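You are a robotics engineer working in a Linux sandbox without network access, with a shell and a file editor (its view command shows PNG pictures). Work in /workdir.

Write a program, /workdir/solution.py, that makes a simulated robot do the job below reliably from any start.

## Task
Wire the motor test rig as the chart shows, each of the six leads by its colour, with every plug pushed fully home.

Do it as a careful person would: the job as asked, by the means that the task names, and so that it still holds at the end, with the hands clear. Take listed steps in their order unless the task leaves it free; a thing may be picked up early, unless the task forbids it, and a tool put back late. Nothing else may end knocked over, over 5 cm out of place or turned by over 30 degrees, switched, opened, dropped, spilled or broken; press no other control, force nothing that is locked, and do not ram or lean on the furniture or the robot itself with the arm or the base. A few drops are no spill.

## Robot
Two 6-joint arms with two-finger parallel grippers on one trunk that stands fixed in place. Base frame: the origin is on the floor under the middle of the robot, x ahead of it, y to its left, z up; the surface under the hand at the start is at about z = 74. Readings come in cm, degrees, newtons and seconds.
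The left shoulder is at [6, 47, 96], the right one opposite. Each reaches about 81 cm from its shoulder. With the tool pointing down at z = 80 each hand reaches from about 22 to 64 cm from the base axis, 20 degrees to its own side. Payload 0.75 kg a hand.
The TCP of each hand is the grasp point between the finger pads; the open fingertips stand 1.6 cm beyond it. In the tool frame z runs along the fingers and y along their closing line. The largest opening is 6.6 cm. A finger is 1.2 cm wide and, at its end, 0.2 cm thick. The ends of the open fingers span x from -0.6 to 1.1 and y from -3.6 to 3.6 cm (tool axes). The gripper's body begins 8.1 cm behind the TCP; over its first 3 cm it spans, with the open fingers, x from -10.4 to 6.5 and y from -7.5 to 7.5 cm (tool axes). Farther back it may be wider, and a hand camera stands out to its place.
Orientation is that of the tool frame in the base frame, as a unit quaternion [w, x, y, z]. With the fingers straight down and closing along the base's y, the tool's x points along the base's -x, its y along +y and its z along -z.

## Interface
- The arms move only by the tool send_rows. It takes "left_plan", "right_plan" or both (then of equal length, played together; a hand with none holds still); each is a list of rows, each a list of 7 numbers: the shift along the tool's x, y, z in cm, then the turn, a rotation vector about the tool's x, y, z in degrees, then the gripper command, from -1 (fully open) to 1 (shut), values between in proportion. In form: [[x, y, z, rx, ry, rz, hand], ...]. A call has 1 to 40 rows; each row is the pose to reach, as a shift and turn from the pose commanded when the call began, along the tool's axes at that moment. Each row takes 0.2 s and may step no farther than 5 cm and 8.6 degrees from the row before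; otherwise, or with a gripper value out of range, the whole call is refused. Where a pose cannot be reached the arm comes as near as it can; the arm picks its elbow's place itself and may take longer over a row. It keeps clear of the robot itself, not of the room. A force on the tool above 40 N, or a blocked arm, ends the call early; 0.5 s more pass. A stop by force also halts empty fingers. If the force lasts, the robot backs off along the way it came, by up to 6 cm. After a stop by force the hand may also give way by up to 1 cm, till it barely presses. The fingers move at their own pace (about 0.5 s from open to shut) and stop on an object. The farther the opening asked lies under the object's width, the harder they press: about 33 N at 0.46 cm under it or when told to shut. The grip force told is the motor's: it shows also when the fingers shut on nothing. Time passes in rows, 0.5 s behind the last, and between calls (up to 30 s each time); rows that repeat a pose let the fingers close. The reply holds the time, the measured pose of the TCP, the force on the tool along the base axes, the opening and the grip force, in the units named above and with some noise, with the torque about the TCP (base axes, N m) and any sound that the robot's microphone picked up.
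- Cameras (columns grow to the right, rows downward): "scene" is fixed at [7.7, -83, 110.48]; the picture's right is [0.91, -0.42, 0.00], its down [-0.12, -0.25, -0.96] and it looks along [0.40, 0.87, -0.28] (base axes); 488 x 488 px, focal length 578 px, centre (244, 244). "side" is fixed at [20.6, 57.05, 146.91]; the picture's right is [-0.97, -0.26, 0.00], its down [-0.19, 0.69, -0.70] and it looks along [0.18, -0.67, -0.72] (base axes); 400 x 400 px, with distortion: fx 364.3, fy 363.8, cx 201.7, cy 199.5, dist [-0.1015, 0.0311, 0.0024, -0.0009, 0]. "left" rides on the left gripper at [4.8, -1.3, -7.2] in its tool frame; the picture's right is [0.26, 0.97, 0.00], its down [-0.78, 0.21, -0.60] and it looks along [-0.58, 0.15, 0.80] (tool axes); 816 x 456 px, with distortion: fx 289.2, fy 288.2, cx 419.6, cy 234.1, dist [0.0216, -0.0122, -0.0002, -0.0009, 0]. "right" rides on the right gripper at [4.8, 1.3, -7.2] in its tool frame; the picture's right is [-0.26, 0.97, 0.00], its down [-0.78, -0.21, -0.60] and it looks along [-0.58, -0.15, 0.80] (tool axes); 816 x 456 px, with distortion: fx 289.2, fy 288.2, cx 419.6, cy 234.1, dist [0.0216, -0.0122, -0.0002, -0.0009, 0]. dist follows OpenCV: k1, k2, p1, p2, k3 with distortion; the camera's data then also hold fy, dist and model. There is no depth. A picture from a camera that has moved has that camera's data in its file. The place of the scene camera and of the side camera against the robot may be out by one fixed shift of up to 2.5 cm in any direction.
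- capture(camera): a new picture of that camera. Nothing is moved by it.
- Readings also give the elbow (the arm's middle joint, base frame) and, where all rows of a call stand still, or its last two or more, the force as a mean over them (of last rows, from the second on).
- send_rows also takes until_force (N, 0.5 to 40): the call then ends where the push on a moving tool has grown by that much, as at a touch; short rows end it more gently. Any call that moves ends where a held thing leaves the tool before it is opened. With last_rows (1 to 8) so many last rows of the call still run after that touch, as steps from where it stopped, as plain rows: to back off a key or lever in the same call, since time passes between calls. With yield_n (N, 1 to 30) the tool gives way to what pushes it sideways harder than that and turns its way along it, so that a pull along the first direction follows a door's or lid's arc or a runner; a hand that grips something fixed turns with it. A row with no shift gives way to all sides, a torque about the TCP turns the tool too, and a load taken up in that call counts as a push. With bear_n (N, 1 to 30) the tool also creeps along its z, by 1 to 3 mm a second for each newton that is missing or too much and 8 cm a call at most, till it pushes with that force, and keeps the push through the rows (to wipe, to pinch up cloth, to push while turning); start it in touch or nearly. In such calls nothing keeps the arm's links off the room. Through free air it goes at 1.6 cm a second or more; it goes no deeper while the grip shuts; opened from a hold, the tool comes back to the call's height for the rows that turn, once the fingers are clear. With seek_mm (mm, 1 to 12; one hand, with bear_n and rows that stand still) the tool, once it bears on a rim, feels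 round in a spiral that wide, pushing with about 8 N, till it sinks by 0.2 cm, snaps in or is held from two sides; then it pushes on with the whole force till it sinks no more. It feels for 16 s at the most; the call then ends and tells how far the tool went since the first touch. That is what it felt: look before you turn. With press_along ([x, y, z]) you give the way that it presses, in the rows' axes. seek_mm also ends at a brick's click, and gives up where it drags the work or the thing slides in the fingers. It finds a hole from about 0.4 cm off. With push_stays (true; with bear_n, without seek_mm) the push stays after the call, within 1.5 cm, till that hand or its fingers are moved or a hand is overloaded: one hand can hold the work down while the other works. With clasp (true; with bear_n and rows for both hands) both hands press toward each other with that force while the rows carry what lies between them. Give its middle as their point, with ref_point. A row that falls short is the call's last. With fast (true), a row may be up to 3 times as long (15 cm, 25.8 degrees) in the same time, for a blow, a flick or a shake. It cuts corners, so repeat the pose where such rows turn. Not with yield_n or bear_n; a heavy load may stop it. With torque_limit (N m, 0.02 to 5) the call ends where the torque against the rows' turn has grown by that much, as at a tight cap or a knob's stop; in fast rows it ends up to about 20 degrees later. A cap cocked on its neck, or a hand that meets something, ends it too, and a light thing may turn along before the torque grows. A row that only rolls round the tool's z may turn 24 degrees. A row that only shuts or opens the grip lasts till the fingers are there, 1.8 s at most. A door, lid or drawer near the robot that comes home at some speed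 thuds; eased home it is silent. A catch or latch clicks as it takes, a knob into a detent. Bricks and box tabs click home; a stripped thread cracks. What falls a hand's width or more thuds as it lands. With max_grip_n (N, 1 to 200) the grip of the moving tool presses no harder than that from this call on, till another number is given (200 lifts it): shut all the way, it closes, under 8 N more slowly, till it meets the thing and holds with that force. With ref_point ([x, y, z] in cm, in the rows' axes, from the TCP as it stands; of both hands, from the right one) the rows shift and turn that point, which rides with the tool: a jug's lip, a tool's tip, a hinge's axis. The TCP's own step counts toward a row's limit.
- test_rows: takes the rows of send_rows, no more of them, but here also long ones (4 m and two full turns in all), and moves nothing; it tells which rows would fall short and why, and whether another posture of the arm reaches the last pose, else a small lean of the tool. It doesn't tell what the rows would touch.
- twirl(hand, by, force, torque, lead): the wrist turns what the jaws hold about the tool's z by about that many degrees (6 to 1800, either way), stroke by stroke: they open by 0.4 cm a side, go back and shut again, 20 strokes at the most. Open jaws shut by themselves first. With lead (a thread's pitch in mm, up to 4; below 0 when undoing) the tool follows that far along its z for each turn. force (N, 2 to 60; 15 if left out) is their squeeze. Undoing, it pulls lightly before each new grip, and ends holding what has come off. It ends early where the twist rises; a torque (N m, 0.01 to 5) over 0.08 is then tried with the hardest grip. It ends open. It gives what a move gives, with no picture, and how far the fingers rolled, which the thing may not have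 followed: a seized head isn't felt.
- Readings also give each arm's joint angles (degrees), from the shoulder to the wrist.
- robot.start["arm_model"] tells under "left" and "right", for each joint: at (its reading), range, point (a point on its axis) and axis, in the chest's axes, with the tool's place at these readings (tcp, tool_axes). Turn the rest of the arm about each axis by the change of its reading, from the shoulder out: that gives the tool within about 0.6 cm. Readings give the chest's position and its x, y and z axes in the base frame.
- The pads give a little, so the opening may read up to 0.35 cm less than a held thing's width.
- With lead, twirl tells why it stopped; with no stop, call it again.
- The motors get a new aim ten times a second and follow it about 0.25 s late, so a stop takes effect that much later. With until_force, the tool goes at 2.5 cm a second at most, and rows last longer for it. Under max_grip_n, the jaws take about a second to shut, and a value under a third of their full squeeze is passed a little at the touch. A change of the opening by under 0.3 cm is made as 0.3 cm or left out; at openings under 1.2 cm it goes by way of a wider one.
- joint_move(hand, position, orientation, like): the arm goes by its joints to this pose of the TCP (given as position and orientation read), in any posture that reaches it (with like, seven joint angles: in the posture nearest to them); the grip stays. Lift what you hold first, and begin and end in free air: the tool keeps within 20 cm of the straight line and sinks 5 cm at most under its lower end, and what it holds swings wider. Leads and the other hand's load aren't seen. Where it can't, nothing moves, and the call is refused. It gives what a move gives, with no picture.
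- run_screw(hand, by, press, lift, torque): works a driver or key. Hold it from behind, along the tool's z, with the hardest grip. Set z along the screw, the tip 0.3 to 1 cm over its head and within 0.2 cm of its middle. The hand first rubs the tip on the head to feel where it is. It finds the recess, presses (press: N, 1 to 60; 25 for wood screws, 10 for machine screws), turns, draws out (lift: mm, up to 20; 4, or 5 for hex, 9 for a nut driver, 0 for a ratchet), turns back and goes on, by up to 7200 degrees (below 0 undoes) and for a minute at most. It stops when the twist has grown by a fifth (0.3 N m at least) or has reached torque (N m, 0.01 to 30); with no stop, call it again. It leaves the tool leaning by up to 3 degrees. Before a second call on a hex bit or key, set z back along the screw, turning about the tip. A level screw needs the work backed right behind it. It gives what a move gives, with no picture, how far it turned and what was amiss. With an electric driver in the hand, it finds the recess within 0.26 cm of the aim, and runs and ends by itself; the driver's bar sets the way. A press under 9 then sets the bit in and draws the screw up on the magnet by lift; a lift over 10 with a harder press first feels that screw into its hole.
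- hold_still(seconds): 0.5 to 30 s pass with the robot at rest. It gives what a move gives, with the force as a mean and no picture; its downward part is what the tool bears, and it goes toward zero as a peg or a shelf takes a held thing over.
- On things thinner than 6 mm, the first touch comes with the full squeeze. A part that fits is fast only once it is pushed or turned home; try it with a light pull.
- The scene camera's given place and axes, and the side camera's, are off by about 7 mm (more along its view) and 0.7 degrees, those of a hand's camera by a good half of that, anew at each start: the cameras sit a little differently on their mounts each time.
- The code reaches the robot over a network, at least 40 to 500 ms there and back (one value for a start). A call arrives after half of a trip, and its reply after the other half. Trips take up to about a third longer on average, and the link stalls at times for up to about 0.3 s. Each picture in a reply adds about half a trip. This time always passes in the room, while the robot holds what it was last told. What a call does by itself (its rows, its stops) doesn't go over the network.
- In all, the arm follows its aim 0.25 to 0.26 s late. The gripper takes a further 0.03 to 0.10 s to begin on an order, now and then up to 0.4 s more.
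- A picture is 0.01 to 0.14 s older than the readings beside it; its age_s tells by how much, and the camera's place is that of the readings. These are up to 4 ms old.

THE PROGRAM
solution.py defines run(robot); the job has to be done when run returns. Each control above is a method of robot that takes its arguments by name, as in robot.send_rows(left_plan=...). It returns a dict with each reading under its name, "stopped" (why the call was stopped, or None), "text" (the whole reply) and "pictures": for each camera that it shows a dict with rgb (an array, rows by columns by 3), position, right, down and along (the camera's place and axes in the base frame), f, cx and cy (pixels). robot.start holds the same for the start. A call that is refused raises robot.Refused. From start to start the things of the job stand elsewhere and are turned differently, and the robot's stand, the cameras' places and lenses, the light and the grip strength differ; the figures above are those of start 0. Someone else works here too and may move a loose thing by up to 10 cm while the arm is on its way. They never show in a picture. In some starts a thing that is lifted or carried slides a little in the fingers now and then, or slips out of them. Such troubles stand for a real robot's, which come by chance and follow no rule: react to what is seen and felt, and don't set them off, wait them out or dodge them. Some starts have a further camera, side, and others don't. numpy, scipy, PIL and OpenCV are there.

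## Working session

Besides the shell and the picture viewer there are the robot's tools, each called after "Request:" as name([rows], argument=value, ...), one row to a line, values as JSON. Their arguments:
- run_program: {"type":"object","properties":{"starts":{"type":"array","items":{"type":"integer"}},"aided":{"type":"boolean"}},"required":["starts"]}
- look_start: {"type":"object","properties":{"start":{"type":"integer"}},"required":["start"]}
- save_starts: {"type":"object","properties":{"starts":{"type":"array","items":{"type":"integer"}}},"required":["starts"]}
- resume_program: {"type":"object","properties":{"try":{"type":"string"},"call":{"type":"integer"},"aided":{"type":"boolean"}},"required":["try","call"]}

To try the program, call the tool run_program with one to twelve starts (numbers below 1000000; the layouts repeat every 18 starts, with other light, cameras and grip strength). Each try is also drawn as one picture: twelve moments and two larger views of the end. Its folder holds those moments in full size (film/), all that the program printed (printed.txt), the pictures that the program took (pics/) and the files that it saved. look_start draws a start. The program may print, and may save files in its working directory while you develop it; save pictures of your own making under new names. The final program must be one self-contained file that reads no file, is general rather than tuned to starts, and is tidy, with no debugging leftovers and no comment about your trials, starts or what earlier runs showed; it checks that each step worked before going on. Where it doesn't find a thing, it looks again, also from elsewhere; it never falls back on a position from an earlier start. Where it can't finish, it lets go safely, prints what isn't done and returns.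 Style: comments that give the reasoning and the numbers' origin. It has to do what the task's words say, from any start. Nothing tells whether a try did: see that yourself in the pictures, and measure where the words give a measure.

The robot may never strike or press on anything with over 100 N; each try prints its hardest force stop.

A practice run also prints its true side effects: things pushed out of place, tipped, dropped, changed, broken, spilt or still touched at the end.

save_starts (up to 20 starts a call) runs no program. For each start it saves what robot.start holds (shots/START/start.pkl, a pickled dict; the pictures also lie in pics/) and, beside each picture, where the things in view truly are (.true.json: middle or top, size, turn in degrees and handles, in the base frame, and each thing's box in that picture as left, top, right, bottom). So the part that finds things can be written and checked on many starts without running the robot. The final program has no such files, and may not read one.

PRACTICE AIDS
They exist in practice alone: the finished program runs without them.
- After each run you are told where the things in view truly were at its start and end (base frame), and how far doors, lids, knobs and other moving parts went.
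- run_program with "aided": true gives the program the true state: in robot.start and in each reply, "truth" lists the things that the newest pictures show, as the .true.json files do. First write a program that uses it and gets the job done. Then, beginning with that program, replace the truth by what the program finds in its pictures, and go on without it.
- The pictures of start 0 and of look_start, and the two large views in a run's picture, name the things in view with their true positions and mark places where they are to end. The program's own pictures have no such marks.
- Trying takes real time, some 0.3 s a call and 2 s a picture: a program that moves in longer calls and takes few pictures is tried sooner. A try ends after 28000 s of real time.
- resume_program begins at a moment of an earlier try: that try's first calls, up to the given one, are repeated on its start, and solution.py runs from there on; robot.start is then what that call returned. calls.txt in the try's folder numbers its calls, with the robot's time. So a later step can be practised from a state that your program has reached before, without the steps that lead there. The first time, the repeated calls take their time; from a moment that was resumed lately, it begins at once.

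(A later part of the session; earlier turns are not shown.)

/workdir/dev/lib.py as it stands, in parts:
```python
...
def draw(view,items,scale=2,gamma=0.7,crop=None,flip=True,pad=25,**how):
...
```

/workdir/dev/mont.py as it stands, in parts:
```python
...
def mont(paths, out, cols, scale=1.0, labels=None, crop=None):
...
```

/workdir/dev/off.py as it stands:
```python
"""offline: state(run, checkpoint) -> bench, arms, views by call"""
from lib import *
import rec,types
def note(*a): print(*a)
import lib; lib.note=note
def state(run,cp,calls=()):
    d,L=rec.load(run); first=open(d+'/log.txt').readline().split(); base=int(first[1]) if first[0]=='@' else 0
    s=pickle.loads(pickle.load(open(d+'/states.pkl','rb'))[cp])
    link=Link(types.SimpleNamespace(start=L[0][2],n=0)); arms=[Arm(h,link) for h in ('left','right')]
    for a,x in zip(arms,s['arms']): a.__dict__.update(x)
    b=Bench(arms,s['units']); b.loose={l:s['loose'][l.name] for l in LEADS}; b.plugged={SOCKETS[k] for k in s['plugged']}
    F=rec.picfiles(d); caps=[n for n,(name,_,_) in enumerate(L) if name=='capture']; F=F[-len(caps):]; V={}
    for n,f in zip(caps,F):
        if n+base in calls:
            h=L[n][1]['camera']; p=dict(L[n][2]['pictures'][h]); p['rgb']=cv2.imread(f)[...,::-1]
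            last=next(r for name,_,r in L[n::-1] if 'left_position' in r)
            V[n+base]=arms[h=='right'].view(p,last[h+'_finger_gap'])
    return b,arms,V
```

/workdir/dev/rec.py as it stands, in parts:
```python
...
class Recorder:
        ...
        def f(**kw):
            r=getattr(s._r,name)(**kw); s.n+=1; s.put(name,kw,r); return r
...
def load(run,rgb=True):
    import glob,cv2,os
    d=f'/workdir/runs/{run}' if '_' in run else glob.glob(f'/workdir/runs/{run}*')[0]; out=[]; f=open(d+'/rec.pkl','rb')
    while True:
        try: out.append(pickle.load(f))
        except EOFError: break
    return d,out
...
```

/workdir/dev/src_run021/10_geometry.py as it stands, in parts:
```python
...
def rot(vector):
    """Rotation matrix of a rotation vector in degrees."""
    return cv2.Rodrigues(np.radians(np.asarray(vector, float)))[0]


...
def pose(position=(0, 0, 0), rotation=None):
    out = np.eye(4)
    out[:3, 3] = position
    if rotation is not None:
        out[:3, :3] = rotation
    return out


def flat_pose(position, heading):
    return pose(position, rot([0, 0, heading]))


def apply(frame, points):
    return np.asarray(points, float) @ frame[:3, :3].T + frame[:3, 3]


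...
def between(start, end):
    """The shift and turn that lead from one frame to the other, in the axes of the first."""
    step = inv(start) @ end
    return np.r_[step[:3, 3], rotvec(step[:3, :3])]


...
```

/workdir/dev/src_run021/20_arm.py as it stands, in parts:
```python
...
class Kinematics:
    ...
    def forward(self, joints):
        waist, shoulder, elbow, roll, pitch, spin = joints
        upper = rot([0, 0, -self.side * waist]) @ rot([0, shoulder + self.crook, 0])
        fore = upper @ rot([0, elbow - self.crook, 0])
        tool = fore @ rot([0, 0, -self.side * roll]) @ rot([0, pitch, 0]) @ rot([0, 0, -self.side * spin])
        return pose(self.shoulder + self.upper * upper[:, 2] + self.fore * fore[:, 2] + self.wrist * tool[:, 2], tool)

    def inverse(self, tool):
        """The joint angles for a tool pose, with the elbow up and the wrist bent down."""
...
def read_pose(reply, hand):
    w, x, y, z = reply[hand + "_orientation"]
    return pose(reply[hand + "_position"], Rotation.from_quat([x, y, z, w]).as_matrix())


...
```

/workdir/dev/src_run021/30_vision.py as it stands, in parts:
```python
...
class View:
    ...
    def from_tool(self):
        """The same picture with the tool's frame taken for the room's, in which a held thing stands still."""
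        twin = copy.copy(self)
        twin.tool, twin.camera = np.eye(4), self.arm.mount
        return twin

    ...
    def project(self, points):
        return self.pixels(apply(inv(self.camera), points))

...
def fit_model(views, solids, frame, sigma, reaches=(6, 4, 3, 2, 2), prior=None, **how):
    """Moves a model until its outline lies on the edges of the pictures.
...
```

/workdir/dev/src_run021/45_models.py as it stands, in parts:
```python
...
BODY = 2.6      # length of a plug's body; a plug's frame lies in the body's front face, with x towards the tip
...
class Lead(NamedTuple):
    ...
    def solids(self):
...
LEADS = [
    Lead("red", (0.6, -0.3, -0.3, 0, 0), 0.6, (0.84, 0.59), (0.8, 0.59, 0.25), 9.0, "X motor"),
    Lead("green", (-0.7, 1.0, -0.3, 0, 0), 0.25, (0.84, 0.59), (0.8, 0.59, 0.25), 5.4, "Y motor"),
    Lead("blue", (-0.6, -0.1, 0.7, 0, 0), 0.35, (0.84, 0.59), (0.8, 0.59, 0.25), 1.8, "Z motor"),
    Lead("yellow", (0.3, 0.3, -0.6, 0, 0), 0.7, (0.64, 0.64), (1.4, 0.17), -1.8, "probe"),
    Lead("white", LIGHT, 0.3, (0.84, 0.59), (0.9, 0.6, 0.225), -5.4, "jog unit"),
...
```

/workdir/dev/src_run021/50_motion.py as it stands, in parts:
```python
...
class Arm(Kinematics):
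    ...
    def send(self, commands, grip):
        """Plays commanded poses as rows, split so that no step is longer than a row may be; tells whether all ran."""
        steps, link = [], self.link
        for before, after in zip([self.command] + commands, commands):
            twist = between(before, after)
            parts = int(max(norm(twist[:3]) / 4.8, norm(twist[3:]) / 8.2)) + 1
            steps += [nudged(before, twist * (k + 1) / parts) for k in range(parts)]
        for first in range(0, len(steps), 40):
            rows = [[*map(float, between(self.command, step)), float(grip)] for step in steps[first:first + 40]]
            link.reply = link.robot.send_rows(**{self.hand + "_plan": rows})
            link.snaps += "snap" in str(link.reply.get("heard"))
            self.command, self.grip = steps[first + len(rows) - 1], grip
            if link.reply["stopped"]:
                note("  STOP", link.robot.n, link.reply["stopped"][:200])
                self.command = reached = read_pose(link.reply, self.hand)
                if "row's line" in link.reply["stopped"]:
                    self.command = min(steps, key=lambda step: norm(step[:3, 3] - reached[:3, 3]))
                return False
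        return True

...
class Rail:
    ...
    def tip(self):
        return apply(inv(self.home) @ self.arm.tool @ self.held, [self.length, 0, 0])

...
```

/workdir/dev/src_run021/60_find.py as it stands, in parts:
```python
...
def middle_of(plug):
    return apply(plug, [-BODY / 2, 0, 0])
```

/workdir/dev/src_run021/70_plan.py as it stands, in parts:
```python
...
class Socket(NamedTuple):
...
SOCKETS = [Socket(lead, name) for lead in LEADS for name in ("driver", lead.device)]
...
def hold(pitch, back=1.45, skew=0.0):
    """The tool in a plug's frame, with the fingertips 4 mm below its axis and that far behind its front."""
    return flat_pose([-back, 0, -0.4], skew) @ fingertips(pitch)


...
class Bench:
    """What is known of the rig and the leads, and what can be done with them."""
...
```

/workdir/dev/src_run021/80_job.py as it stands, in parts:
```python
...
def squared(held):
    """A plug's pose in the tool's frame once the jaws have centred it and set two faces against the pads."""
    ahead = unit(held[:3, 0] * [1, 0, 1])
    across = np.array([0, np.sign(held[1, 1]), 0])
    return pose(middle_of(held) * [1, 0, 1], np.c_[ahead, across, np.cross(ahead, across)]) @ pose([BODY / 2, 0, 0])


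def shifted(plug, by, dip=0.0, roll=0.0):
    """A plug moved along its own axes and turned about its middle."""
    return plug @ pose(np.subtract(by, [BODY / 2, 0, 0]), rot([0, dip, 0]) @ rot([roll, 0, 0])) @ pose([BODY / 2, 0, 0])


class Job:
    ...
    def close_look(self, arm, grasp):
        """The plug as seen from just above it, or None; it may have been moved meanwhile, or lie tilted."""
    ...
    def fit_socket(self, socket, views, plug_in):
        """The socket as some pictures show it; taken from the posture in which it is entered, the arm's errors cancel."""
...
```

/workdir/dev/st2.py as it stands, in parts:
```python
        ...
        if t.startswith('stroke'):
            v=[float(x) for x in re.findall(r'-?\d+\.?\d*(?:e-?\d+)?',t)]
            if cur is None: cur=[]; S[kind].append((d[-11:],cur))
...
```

View /workdir/v/a.png

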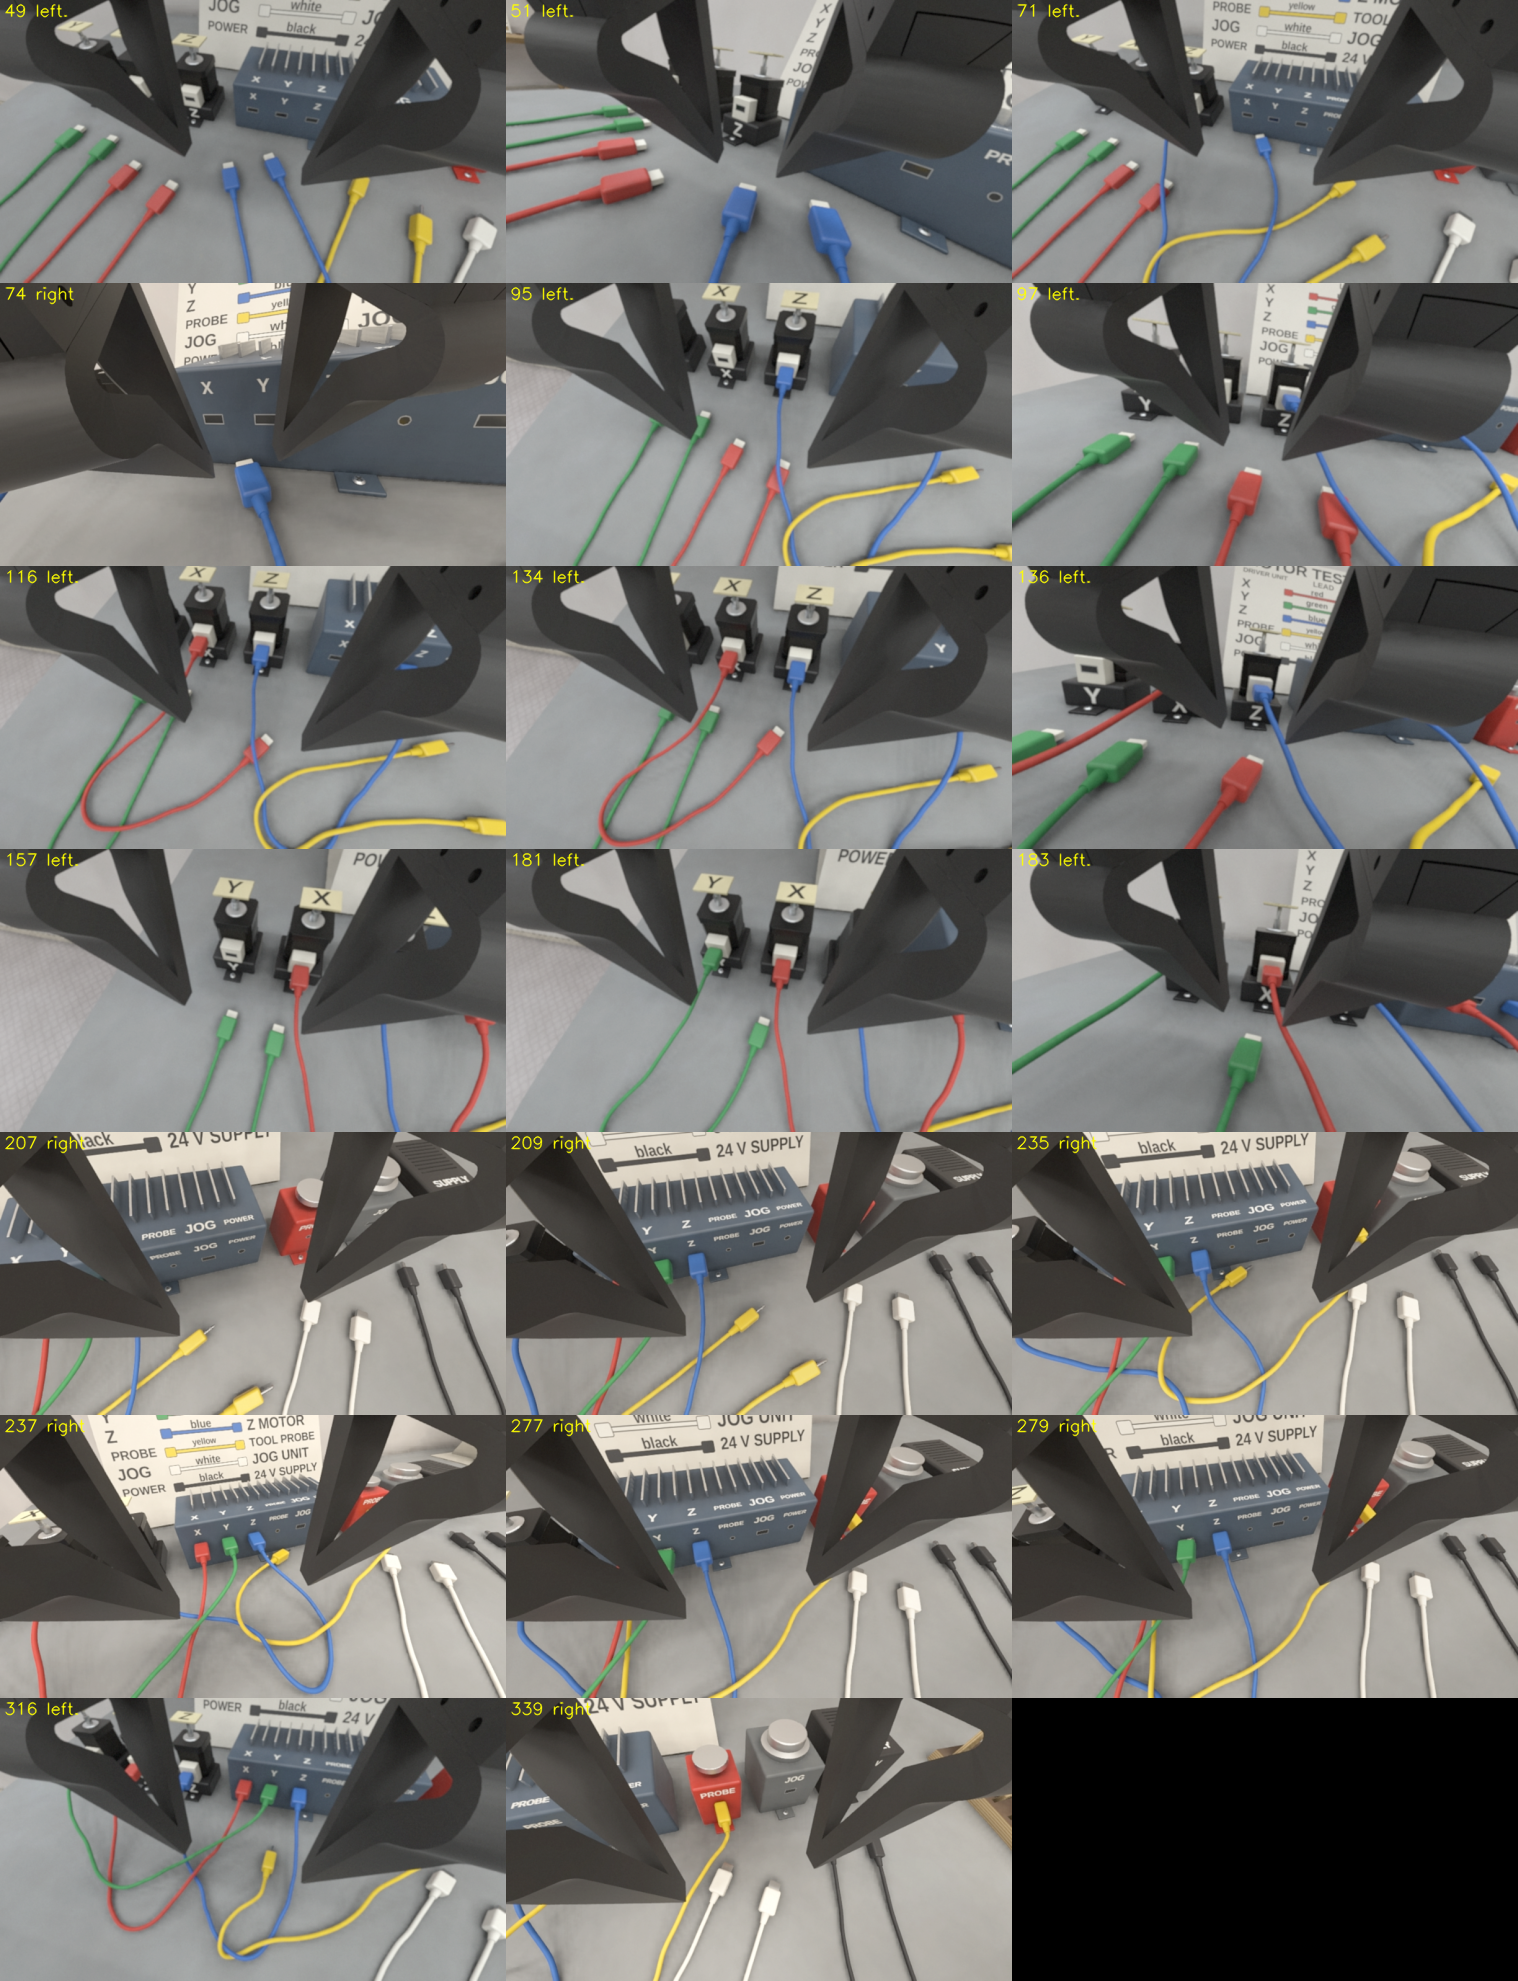

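```bash
cd /workdir/dev; export OMP_NUM_THREADS=1; python lg.py 021_start63 300 460 | cut -c1-300; awk '/^@ 311/,/^@ 4[0-9][0-9]/' ../runs/021_start63/log.txt | grep -v stroke | cut -c1-150 | head -70; grep survey ../runs/021_start63/log.txt
```

```text
@311 white1(50,-38 25°)(47,-33 25°) | jog unit R20 | h0.91.... g1.58 i0.59 a0.6 s0.8 A..... 8:0.1 14:0.38 W A..... 8:0.13 14:0.43 W i0.45 AGAIN0.83(-0.37,0.56,-22.04) awkward 10.330332442596784 [ 7.04 42.06 79.15  0.59 60.12  6.67] False FAILED insert
@355 white2(50,-38 20°)(50,-31 17°) | jog unit R20 | h0.85. g1.58 i0.61 a0.69 s0.74 A..... 8:0.24 14:0.5 W A.. 8:0.05 14:0.26 W i0.86 awkward 11.358664343692368 [ 7.35 40.07 82.56 -0.23 56.1   7.42] False FAILED insert
@395 white3(50,-38 16°)(51,-31 15°) | jog unit R20 | h0.82. d0.26 g1.6 i0.56 a0.59 s0.84 A..... 8:0.49 14:0.9*
@423 white1(52,-31 31°) | R10 b7.1 o1.3 r0.01 covered STAGE [ 50.4 -26.2] 27 | h0.66.. g0.2
@437 white2(50,-33 69°) | R10 b3.6 o1.7 STAGE [ 50.39 -27.2 ] 26 | h0.78..... g0.58
@456 white1(49,-28 78°) | driver R25 b1.0 skew-12 o3.0 | h0.72^9 tilted 16. d0.22 g1.6 i0.57 a0.58 s0.79 A... 8:0.41 14:0.8*
@ 311 659 31
  refind white 1 [(array([ 49.83, -37.7 ,  74.27]), 25, -1), (array([ 47.41, -32.6 ,  74.3 ]), 25, -1)]
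white -> jog unit right 20 back 1.45  open 2.7 risk 0.0   t 523.5 call 313
  hover (0, 0, 0) 0.91 4 [-0.06 -0.02  0.12  0.13  4.31 -0.56] 315
    lower 0 [ 1.43  0.02 -0.02  0.21  0.49  0.06] [-0.8, -1.5, 5.2]  320
  shut 1.58 [-1.1, -1.3, 3.7]
  in hand 0.59 188 [ 0.03 -0.    0.03 -0.32 -0.4  -0.65] 1.58 326
  in hand all 0.6 288 [ 0.02  0.01  0.06 -0.09 -2.78  0.32]
  socket 0.8 162 [0.05 0.04 0.05 0.18 0.06 0.02]
  aim (0, 0)
    press 8 [ 0.1  -0.06 -0.23  0.3   1.02 -0.34] [-28.3, -2.8, 9.7]  334
    press 14 [ 0.38  0.01 -0.32  0.38  1.47 -0.08] [-16.6, -1.1, 9.9]  335
    withdraw [-1.49 -0.2   0.01]
  aim (0, 0.15)
    press 8 [ 0.13 -0.04  0.15  0.45  0.43  0.15] [-24.8, -2.0, 7.6]  342
    press 14 [ 0.43 -0.03 -0.52  0.11  1.6   0.1 ] [-9.6, -1.0, 1.9]  343
    withdraw [-1.44  0.04  0.22]
  in hand 0.45 192 [ 0.02  0.01  0.14 -0.22 -5.82 -0.12] 1.58 349
  in hand again 0.83 200 [ -0.37  -0.     0.56  -0.29 -22.04  -0.46]
  awkward 10.330332442596784 [ 7.04 42.06 79.15  0.59 60.12  6.67] False
  FAILED insert
@ 355 762 33
  refind white 2 [(array([ 50.05, -37.94,  74.26]), 20, 0), (array([ 49.87, -31.37,  74.29]), 17, -1)]
white -> jog unit right 20 back 1.45  open 2.7 risk 0.0   t 597.1 call 360
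  hover (0, 0, 0) 0.85 1 [-0.03  0.03  0.17  0.74  1.93 -0.25] 362
    lower 0 [ 1.43  0.11 -0.12  0.22  0.12  0.15] [-1.8, -1.1, 5.1]  364
  shut 1.58 [-1.9, -0.2, 5.0]
  in hand 0.61 192 [-0.05  0.    0.12 -0.43 -6.99 -0.65] 1.58 370
  in hand all 0.69 249 [ 0.02  0.    0.02 -0.04 -2.88  0.26]
  socket 0.74 168 [ 0.02  0.07  0.09  0.21  0.24 -0.14]
  aim (0, 0)
    press 8 [ 0.24 -0.02 -0.09  0.    0.54 -0.19] [-22.5, -1.5, 7.3]  378
    press 14 [ 0.5  -0.   -0.19  0.03  0.89 -0.41] [-12.6, -0.9, 9.1]  379
    withdraw [-1.45 -0.18 -0.25]
  aim (0, 0.15)
    press 8 [ 0.05 -0.04  0.12 -0.01  1.12 -0.07] [-27.1, -1.6, 5.5]  383
    press 14 [ 0.26 -0.04 -0.3  -0.13  1.69  0.04] [-11.8, -0.1, 4.5]  384
    withdraw [-1.5  -0.21  0.23]
  in hand 0.86 164 [ -0.2   -0.     0.29   0.04 -10.29  -0.38] 1.58 390
  awkward 11.358664343692368 [ 7.35 40.07 82.56 -0.23 56.1   7.42] False
  FAILED insert
@ 395 844 34
  refind white 3 [(array([ 50.33, -37.95,  74.26]), 16, 0), (array([ 50.72, -30.79,  74.32]), 15, -1)]
white -> jog unit right 20 back 1.45  open 2.7 risk 0.0   t 657.4 call 402
  hover (0, 0, 0) 0.82 1 [-0.01  0.02  0.15  0.83  1.15 -0.26] 404
    lower 0 [ 1.46  0.24 -0.26 -0.57  0.41  0.43] [-4.9, -1.3, 6.3]  406
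  shut 1.6 [-0.9, -0.1, 4.7]
  in hand 0.56 198 [ 0.04  0.04  0.11  0.09 -0.6   1.09] 1.6 412
  in hand all 0.59 294 [-0.01  0.01  0.01  0.3  -0.35  0.25]
  socket 0.84 173 [ 0.05  0.02  0.1   0.12  0.04 -0.02]
  aim (0, 0)
    press 8 [ 0.49  0.02  0.07  0.28  0.1  -0.07] [-15.3, -1.0, 2.4]  420
    press 14 [ 0.9   0.05  0.08 -0.06  0.22  0.58] [-3.9, -0.4, 6.8] snap 421
@ 423 893 35
survey [True, True] [ 56.47 -15.23  73.76] [-0.04  0.12  0.08  0.78 -0.84  4.1 ] [-0.52 -0.07  0.35  0.85 -0.02  0.67]
```

```bash
cd /workdir/dev; export OMP_NUM_THREADS=1; cat > ih1.py <<'E'
"""ih1.py run cp lead calls... : crops around the held plug, with best multi-start fit"""
from off import *
import sys
run,cp,name=sys.argv[1],int(sys.argv[2]),sys.argv[3]; calls=list(map(int,sys.argv[4:])); lead=next(l for l in LEADS if l.name==name)
b,arms,V=state(run,cp,calls); ims=[]
for c,v in V.items():
    w=v.from_tool(); prior=inv(hold(20))
    starts=[shifted(prior,[x,0,z],dip) for x in (-0.3,0,0.3) for z in (-0.3,0,0.3) for dip in (-20,-10,0,10)]
    fits=sorted([fit_model([w],lead.solids(),s,[0.3,0.05,0.3,1,10,1],(10,6,4,2,2)) for s in starts],key=lambda f:-f.share)
    print(c,[(round(f.share,2),between(prior,f.frame)[[0,2,4]].round(2).tolist()) for f in fits[:12:3]])
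    u=w.project(apply(prior,[[-1,0,0]]))[0]; crop=(u[0]-65,u[1]-65,u[0]+65,u[1]+65)
    ims.append(draw(w,[(lead.solids(),fits[0].frame)],scale=3,crop=crop))
mont(ims,'/workdir/v/b.png',4,1.0,labels=[str(c) for c in V])
E
python ih1.py 021_start63 311 white 324 326 328 347 349 368 370 372 388 390 412 414
```

```text
324 [(0.55, [0.02, 0.15, 3.29]), (0.54, [0.04, 0.13, 2.95]), (0.53, [0.06, 0.12, 2.79]), (0.52, [0.13, 0.11, 5.65])]
326 [(0.7, [0.06, 0.22, -1.06]), (0.65, [0.17, 0.2, -7.54]), (0.64, [0.14, 0.21, -7.37]), (0.64, [0.13, 0.22, -7.23])]
328 [(0.69, [0.17, 0.25, -13.09]), (0.68, [0.2, 0.23, -13.18]), (0.68, [0.29, 0.11, -7.4]), (0.65, [0.1, 0.29, -12.82])]
347 [(0.77, [-0.3, 0.74, -19.24]), (0.76, [-0.3, 0.73, -19.62]), (0.76, [-0.3, 0.74, -19.75]), (0.76, [-0.3, 0.75, -20.14])]
349 [(0.91, [-0.32, 0.77, -21.66]), (0.91, [-0.32, 0.78, -21.62]), (0.91, [-0.32, 0.77, -21.78]), (0.91, [-0.32, 0.78, -21.75])]
368 [(0.58, [0.12, 0.25, -8.01]), (0.57, [0.12, 0.25, -8.35]), (0.53, [0.12, 0.3, -9.99]), (0.51, [0.11, 0.31, -10.2])]
370 [(0.85, [0.14, 0.3, -11.39]), (0.79, [0.07, 0.28, -6.02]), (0.78, [0.14, 0.35, -17.06]), (0.77, [0.04, 0.3, -5.47])]
372 [(0.69, [0.1, 0.3, -9.46]), (0.68, [0.08, 0.31, -9.05]), (0.66, [0.06, 0.48, -25.44]), (0.56, [0.03, 0.57, -32.2])]
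388 [(0.87, [-0.11, 0.51, -20.84]), (0.87, [-0.11, 0.51, -21.15]), (0.86, [-0.09, 0.5, -21.71]), (0.86, [-0.09, 0.49, -21.91])]
390 [(0.89, [-0.17, 0.58, -19.23]), (0.89, [-0.17, 0.58, -19.14]), (0.89, [-0.17, 0.58, -19.34]), (0.89, [-0.17, 0.58, -19.18])]
412 [(0.61, [0.15, 0.23, 0.16]), (0.58, [0.18, 0.21, -0.31]), (0.52, [0.25, 0.11, 5.91]), (0.49, [0.08, 0.01, 7.96])]
414 [(0.6, [0.16, 0.22, -0.18]), (0.56, [0.2, 0.2, -0.73]), (0.5, [0.28, 0.09, 5.79]), (0.49, [0.01, 0.03, 5.71])]
```

View /workdir/v/b.png

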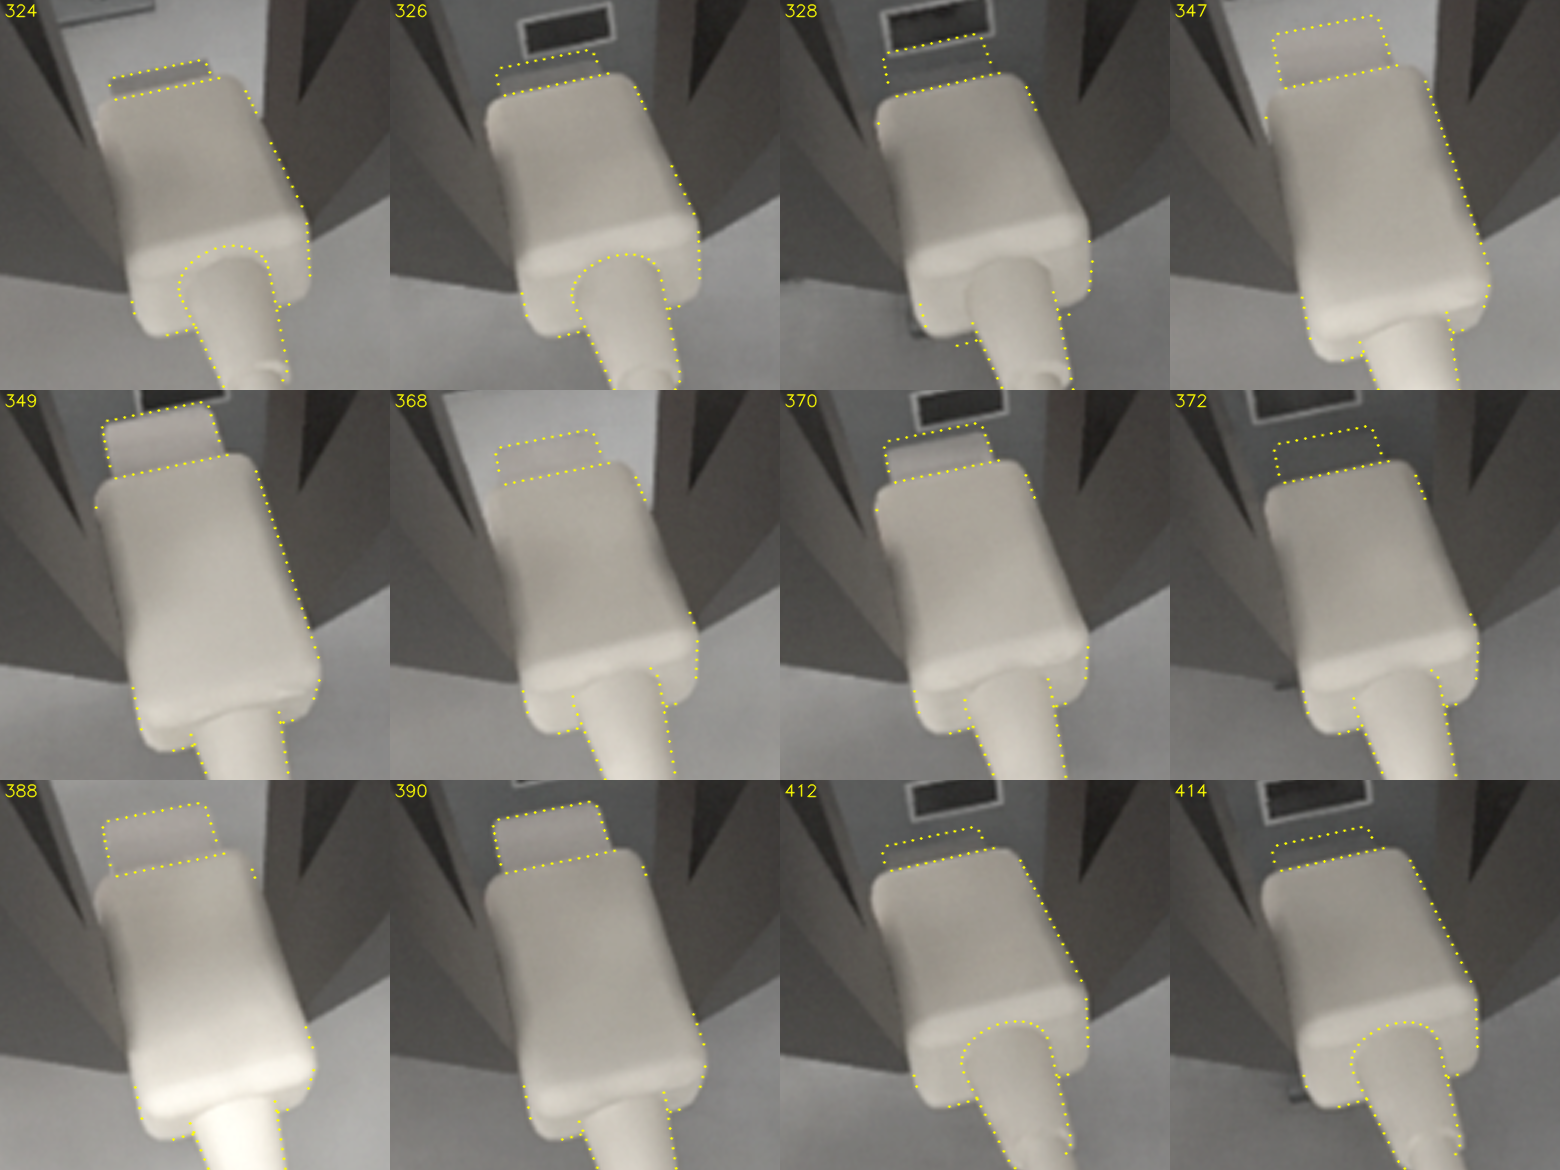

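```bash
cd /workdir/dev; export OMP_NUM_THREADS=1; cat > ins0.py <<'E'
"""collects first-try insertions: views, priors and the tool pose after the snap"""
from off import *
import glob,re,functools,sys
rec.load=functools.lru_cache(1)(rec.load)
num=lambda s:[float(x) for x in re.findall(r'-?\d+\.?\d*(?:e-?\d+)?',s)]
for d in sorted(sum([glob.glob(f'/workdir/runs/{p}*') for p in sys.argv[1:]],[])):
    run=d.split('/')[-1]; _,L=rec.load(run); out=[]
    for blk in open(d+'/log.txt').read().split('\n@ ')[1:]:
        cp=int(blk.split()[0]); m=re.search(r'\n(\w+) -> (driver|\w motor|probe|jog unit|supply) (\w+)',blk)
        if not m or 'snap' not in blk or '  socket' not in blk: continue
        lead=next(l for l in LEADS if l.name==m[1]); lines=blk.split('\n')
        hov=[int(l.split()[-1]) for l in lines if l.startswith('  hover')][-1]
        ih=[int(l.split()[-1]) for l in lines if re.match(r'  in hand \d',l)]
        snap=[k for k,l in enumerate(lines) if 'snap' in l][0]; n=int(lines[snap].split()[-1])
        if lines[snap+1].startswith('    press 0'): n+=1
        b,arms,V=state(run,cp,[hov,ih[-1]-2,ih[-1],ih[-1]+2]); arm=arms[m[3]=='right']
        if len(V)<4: continue
        tool=lambda k:arm.forward(arm.inverse(read_pose(L[k][2],arm.hand))+arm.offsets)
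        shut=next(k for k in range(hov,n) if L[k][0]=='send_rows' and L[k][1][arm.hand+'_plan'][-1][6]==1)
        r=num(lines[1].split('[',1)[1]); P=[flat_pose(r[k:k+3],r[k+3])@pose(rotation=rot([r[k+4],0,0]))@pose([BODY/2,0,0]) for k in range(0,len(r),5)]
        p=min(P,key=lambda p:norm(middle_of(p)-tool(shut)[:3,3]))
        job=Job.__new__(Job); job.link=arm.link; lib.note=lambda *a:None; arm.look=lambda:V[hov]
        plug=job.close_look(arm,types.SimpleNamespace(plug=p,lead=lead)); del arm.look
        if plug is None: continue
        arm.link=None
        for a in arms: a.link=None
        views=[V[k] for k in sorted(V)[1:]]
        out.append(dict(run=run,cp=cp,lead=lead.name,unit=m[2],held=inv(tool(shut))@plug,views=views,end=tool(n),units=b.units,plugged=[SOCKETS.index(s) for s in b.plugged],tries=blk.count('aim'),sights=len(ih),force=num(lines[snap])[0]))
    pickle.dump(out,open(f'cache/ins_{run}.pkl','wb')); print(run,len(out),end='; ',flush=True)
E
(python ins0.py 020 &  python ins0.py 021; wait) 2>&1 | tail -5; du -ch cache/ins_* | tail -1
```

```text
020_start54 13; 020_start55 12; Traceback (most recent call last):
  File "/workdir/dev/ins0.py", line 20, in <module>
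    r=num(lines[1].split('[',1)[1]); P=[flat_pose(r[k:k+3],r[k+3])@pose(rotation=rot([r[k+4],0,0]))@pose([BODY/2,0,0]) for k in range(0,len(r),5)]
                                                           ~^^^^^
IndexError: list index out of range
80M	total
```

```bash
cd /workdir/dev; export OMP_NUM_THREADS=1; sed -i "s/r=num(lines\[1\].split('\[',1)\[1\]);/r=num(next(l for l in lines if 'refind' in l).split('[',1)[1]);/" ins0.py; python ins0.py 020 > /tmp/o1 2>&1 & python ins0.py 021 > /tmp/o2 2>&1; wait; tail -4 /tmp/o1 /tmp/o2; ls cache/ins_* | wc -l
```

```text
6tail: option used in invalid context -- 4
```

```bash
cd /workdir/dev; cat /tmp/o1 /tmp/o2 | cut -c1-200
```

```text
020_start54 13; 020_start55 12; 020_start58 12; 020_start59 12; 020_start60 12; 020_start61 12; Traceback (most recent call last):
  File "/workdir/dev/ins0.py", line 15, in <module>
    if lines[snap+1].startswith('    press 0'): n+=1
       ~~~~~^^^^^^^^
IndexError: list index out of range
Traceback (most recent call last):
  File "/workdir/dev/ins0.py", line 15, in <module>
    if lines[snap+1].startswith('    press 0'): n+=1
       ~~~~~^^^^^^^^
IndexError: list index out of range
```

```bash
cd /workdir/dev; export OMP_NUM_THREADS=1; sed -i "s/lines=blk.split('\\\\n')/lines=blk.split('\\\\n')+['']/" ins0.py; python ins0.py 020 > /tmp/o1 2>&1 & python ins0.py 021 > /tmp/o2 2>&1; wait; cat /tmp/o1 /tmp/o2 | cut -c1-300
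cat > ins1.py <<'E'
from off import *
import glob,sys,collections
def quiet(lead,w=0.0):
    s=lead.solids(); s[1].weight=w; return s
def variants(e,lead):
    views=[v.from_tool() for v in e['views']]; prior=squared(e['held']); R=(10,6,4,2,2); S=[0.15,0.05,0.15,1,4,1]; full=lead.solids(); none=quiet(lead); out={}
    a=fit_model(views[:2],full,prior,S,R)
    if a.share<0.55:
        starts=[shifted(prior,[x,0,z],dip) for x in (-0.6,0,0.6) for z in (-0.5,0,0.3) for dip in (-20,0,20)]
        fits=[fit_model(views[:2],full,s,[0.3,0.05,0.3,1,10,1],R) for s in starts]; a=max([a]+[f for f in fits if f.share>a.share+0.1],key=lambda f:f.share)
    S2=[0.1,0.05,0.1,1,3,1]; R2=(4,3,2,2)
    out['prior']=prior; out['two']=a.frame
    out['now']=fit_model(views,full,a.frame,S2,R2).frame
    out['notip']=fit_model(views,none,a.frame,S2,R2).frame
    out['tip1']=fit_model(views,lambda v:full if v is views[0] else none,a.frame,S2,R2).frame
    out['tip12']=fit_model(views,lambda v:full if v is not views[2] else none,a.frame,S2,R2).frame
    out['first']=fit_model(views[:1],full,a.frame,S2,R2).frame
    return out
res=[]
for f in sorted(glob.glob(f'cache/ins_{sys.argv[1]}*')):
    for e in pickle.load(open(f,'rb')):
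        lead=next(l for l in LEADS if l.name==e['lead']); socket=Socket(lead,e['unit']); job=Job.__new__(Job); lib.note=lambda *a:None
        job.bench=Bench([],e['units']); job.bench.plugged={SOCKETS[k] for k in e['plugged']}
        H=variants(e,lead); home=job.fit_socket(socket,e['views'][1:],lambda v:v.tool@H['now'])
        res.append((e['run'],e['cp'],e['lead'],e['unit'],e['tries'],e['force'],{k:np.r_[apply(inv(home)@e['end']@h,[lead.tip[0],0,0])-[lead.tip[0],0,0],between(H['prior'],h)[4]] for k,h in H.items()}))
pickle.dump(res,open(f'cache/res_{sys.argv[1]}.pkl','wb'))
E
python ins1.py 020 & python ins1.py 021; wait
cat > ins2.py <<'E'
import pickle,numpy as np
np.set_printoptions(precision=2,suppress=True,linewidth=200)
R=[r for p in('020','021') for r in pickle.load(open(f'cache/res_{p}.pkl','rb')) if r[4]==1]
for g in (('red','green','blue'),('white',),('yellow',),('black',)):
    S=[r for r in R if r[2] in g]; print(g,len(S))
    for k in S[0][6]:
        A=np.array([r[6][k] for r in S]); m=np.median(A,0); print('  %-6s'%k,'med',m,'mad',1.48*np.median(np.abs(A-m),0),'p90',np.percentile(np.abs(A-m),90,axis=0))
E
python ins2.py
```

```text
020_start54 13; 020_start55 12; 020_start58 12; 020_start59 12; 020_start60 12; 020_start61 12; 020_start62 12; 020_start65 12; 020_start66 12; 020_start68 12; 020_start70 12; 020_start71 12; 021_start56 12; 021_start57 12; 021_start63 12; 021_start64 12; 021_start67 12; 021_start69 11; 021_start72 
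('red', 'green', 'blue') 140
  prior  med [ 0.1  -0.   -0.09  0.  ] mad [0.08 0.04 0.06 0.  ] p90 [0.17 0.06 0.1  0.  ]
  two    med [ 0.13  0.01 -0.01 -0.16] mad [0.06 0.03 0.04 0.51] p90 [0.11 0.06 0.06 1.29]
  now    med [ 0.13  0.01 -0.01 -0.31] mad [0.06 0.04 0.04 0.54] p90 [0.11 0.07 0.06 1.45]
  notip  med [ 0.12  0.01 -0.01 -0.09] mad [0.06 0.04 0.04 0.57] p90 [0.1  0.07 0.07 1.57]
  tip1   med [ 0.12  0.01 -0.01 -0.12] mad [0.06 0.04 0.04 0.6 ] p90 [0.11 0.07 0.06 1.27]
  tip12  med [ 0.12  0.01 -0.01 -0.21] mad [0.06 0.04 0.04 0.54] p90 [0.11 0.07 0.07 1.45]
  first  med [ 0.14  0.01 -0.02 -0.12] mad [0.07 0.03 0.04 0.54] p90 [0.12 0.07 0.07 1.25]
('white',) 47
  prior  med [-0.03  0.01 -0.03 -0.  ] mad [0.08 0.03 0.07 0.  ] p90 [0.14 0.05 0.14 0.  ]
  two    med [ 0.01  0.01 -0.    0.25] mad [0.07 0.03 0.05 1.83] p90 [0.1  0.04 0.12 4.12]
  now    med [0.02 0.02 0.01 0.11] mad [0.08 0.04 0.04 2.82] p90 [0.11 0.05 0.1  4.51]
  notip  med [ 0.02  0.02  0.03 -0.99] mad [0.08 0.03 0.05 2.9 ] p90 [0.12 0.05 0.12 3.02]
  tip1   med [ 0.02  0.02  0.02 -0.64] mad [0.08 0.03 0.05 3.27] p90 [0.11 0.05 0.14 4.77]
  tip12  med [0.02 0.02 0.02 0.02] mad [0.07 0.03 0.04 2.84] p90 [0.12 0.05 0.14 4.36]
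  first  med [ 0.02  0.01 -0.02  0.75] mad [0.06 0.03 0.05 2.57] p90 [0.11 0.04 0.11 4.35]
('yellow',) 47
  prior  med [ 0.01  0.   -0.07  0.  ] mad [0.05 0.02 0.05 0.  ] p90 [0.1  0.04 0.09 0.  ]
  two    med [ 0.1   0.01  0.02 -0.95] mad [0.05 0.03 0.05 0.79] p90 [0.08 0.05 0.08 1.62]
  now    med [ 0.12  0.01  0.03 -1.42] mad [0.06 0.03 0.05 0.63] p90 [0.08 0.06 0.09 1.95]
  notip  med [ 0.12  0.01  0.03 -1.45] mad [0.06 0.03 0.05 0.63] p90 [0.08 0.05 0.09 1.96]
  tip1   med [ 0.12  0.01  0.02 -1.45] mad [0.06 0.03 0.05 0.6 ] p90 [0.08 0.06 0.09 1.99]
  tip12  med [ 0.12  0.01  0.02 -1.45] mad [0.06 0.03 0.05 0.58] p90 [0.08 0.06 0.08 1.98]
  first  med [ 0.11  0.01 -0.   -0.9 ] mad [0.05 0.03 0.04 0.91] p90 [0.08 0.06 0.08 1.91]
('black',) 49
  prior  med [ 0.05  0.01 -0.08  0.  ] mad [0.05 0.03 0.05 0.  ] p90 [0.15 0.05 0.1  0.  ]
  two    med [ 0.09  0.   -0.02 -0.25] mad [0.05 0.03 0.02 1.9 ] p90 [0.12 0.05 0.05 3.84]
  now    med [ 0.09  0.   -0.01 -0.54] mad [0.06 0.03 0.02 2.23] p90 [0.12 0.05 0.05 4.09]
  notip  med [ 0.1   0.01 -0.01 -0.84] mad [0.06 0.03 0.02 2.02] p90 [0.12 0.05 0.05 4.12]
  tip1   med [ 0.1   0.01 -0.01 -0.7 ] mad [0.06 0.03 0.02 2.1 ] p90 [0.12 0.05 0.05 4.2 ]
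  tip12  med [ 0.09  0.01 -0.01 -0.59] mad [0.06 0.03 0.02 2.28] p90 [0.12 0.05 0.05 4.15]
  first  med [ 0.1   0.   -0.01 -0.61] mad [0.06 0.03 0.02 2.27] p90 [0.11 0.05 0.05 3.82]
```

```bash
cd /workdir/dev; export OMP_NUM_THREADS=1; sed -e "s/or 'snap' not in blk or '  socket' not in blk/or 'withdraw' not in blk/" -e "s/ih\[-1\]/ih[0]/g" -e "s/if 'snap' in l\]/if 'press 14' in l]/" -e "s/cache\/ins_{run}/cache\/ins_miss{run}/" ins0.py > ins3.py; python ins3.py 020_start59 020_start61 021_start56 021_start63 021_start81 016; python ins1.py miss; python - <<'E'
import pickle,numpy as np
np.set_printoptions(precision=2,suppress=True,linewidth=250)
for r in pickle.load(open('cache/res_miss.pkl','rb')):
    n=r[6]['now']; print(r[:5],n[:3],' '.join(f'{k}:{(v-n)[2]:.2f}/{v[3]:.0f}' for k,v in r[6].items()))
for p in ('020','021'):
  for r in pickle.load(open(f'cache/res_{p}.pkl','rb')):
    n=r[6]['now']
    if r[5]>20: print('hard',r[:6],n[:3],' '.join(f'{k}:{(v-n)[2]:.2f}/{v[3]:.0f}' for k,v in r[6].items()))
E
```

```text
016_start20 2; 016_start28 0; 016_start33 1; 016_start36 0; 016_start39 0; 016_start42 1; 016_start45 0; 016_start49 0; 020_start59 1; 020_start61 1; 021_start56 1; 021_start63 2; 021_start81 1; ('016_start20', 47, 'blue', 'driver', 3) [-0.03  0.06  0.1 ] prior:-0.11/-0 two:-0.00/-1 now:0.00/-1 notip:-0.01/0 tip1:-0.00/-0 tip12:-0.00/-1 first:-0.02/-1
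('016_start20', 196, 'red', 'driver', 2) [-0.54  0.1  -0.11] prior:-0.30/-0 two:-0.01/-1 now:0.00/-1 notip:0.04/-3 tip1:0.04/-3 tip12:0.03/-2 first:-0.01/-1
('016_start33', 83, 'blue', 'Z motor', 3) [-0.15 -0.08  0.11] prior:0.02/-0 two:0.00/-1 now:0.00/-1 notip:-0.02/-0 tip1:-0.01/-1 tip12:-0.00/-1 first:-0.05/0
('016_start42', 423, 'white', 'jog unit', 2) [-0.4   0.06 -0.31] prior:-0.03/0 two:-0.02/1 now:0.00/1 notip:0.03/-2 tip1:0.02/-2 tip12:0.00/1 first:-0.02/1
('020_start59', 122, 'red', 'driver', 2) [-0.67 -0.14 -0.06] prior:-0.16/-0 two:-0.01/0 now:0.00/0 notip:0.00/0 tip1:0.00/1 tip12:0.00/0 first:-0.01/0
('020_start61', 70, 'blue', 'Z motor', 2) [-0.31 -0.04 -0.02] prior:-0.04/-0 two:-0.02/4 now:0.00/3 notip:0.01/3 tip1:0.00/4 tip12:-0.00/5 first:-0.01/5
('021_start56', 290, 'white', 'driver', 2) [-0.32  0.03 -0.16] prior:0.11/0 two:0.00/6 now:0.00/5 notip:0.20/1 tip1:-0.00/5 tip12:0.00/5 first:0.00/6
('021_start63', 311, 'white', 'jog unit', 2) [-0.52  0.01 -0.32] prior:-0.13/-0 two:-0.10/-0 now:0.00/-3 notip:0.00/-3 tip1:0.00/-3 tip12:0.00/-3 first:-0.11/-0
('021_start63', 355, 'white', 'jog unit', 2) [-0.4  -0.   -0.19] prior:-0.30/0 two:-0.07/-7 now:0.00/-10 notip:0.00/-10 tip1:0.00/-10 tip12:-0.00/-10 first:-0.06/-9
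('021_start81', 166, 'green', 'Y motor', 3) [-0.35  0.15 -0.14] prior:-0.09/-0 two:-0.00/-1 now:0.00/-0 notip:-0.00/-0 tip1:-0.00/-0 tip12:0.00/-0 first:-0.01/-1
hard ('021_start67', 324, 'white', 'driver', 1, 32.0) [0.32 0.04 0.15] prior:-0.03/-0 two:-0.00/2 now:0.00/3 notip:0.03/2 tip1:0.02/2 tip12:0.02/2 first:-0.03/3
hard ('021_start72', 155, 'green', 'Y motor', 1, 26.0) [0.54 0.06 0.08] prior:0.04/-0 two:0.01/-0 now:0.00/-0 notip:-0.00/-0 tip1:0.00/-0 tip12:-0.00/-0 first:-0.01/-0
hard ('021_start78', 390, 'white', 'jog unit', 1, 32.0) [0.58 0.11 0.26] prior:0.00/-0 two:0.00/2 now:0.00/2 notip:0.06/-1 tip1:0.00/2 tip12:0.00/2 first:0.01/2
hard ('021_start85', 92, 'red', 'X motor', 1, 32.0) [-0.05 -0.06 -0.19] prior:-0.06/0 two:-0.01/3 now:0.00/4 notip:0.11/1 tip1:0.12/0 tip12:0.00/4 first:-0.01/4
```

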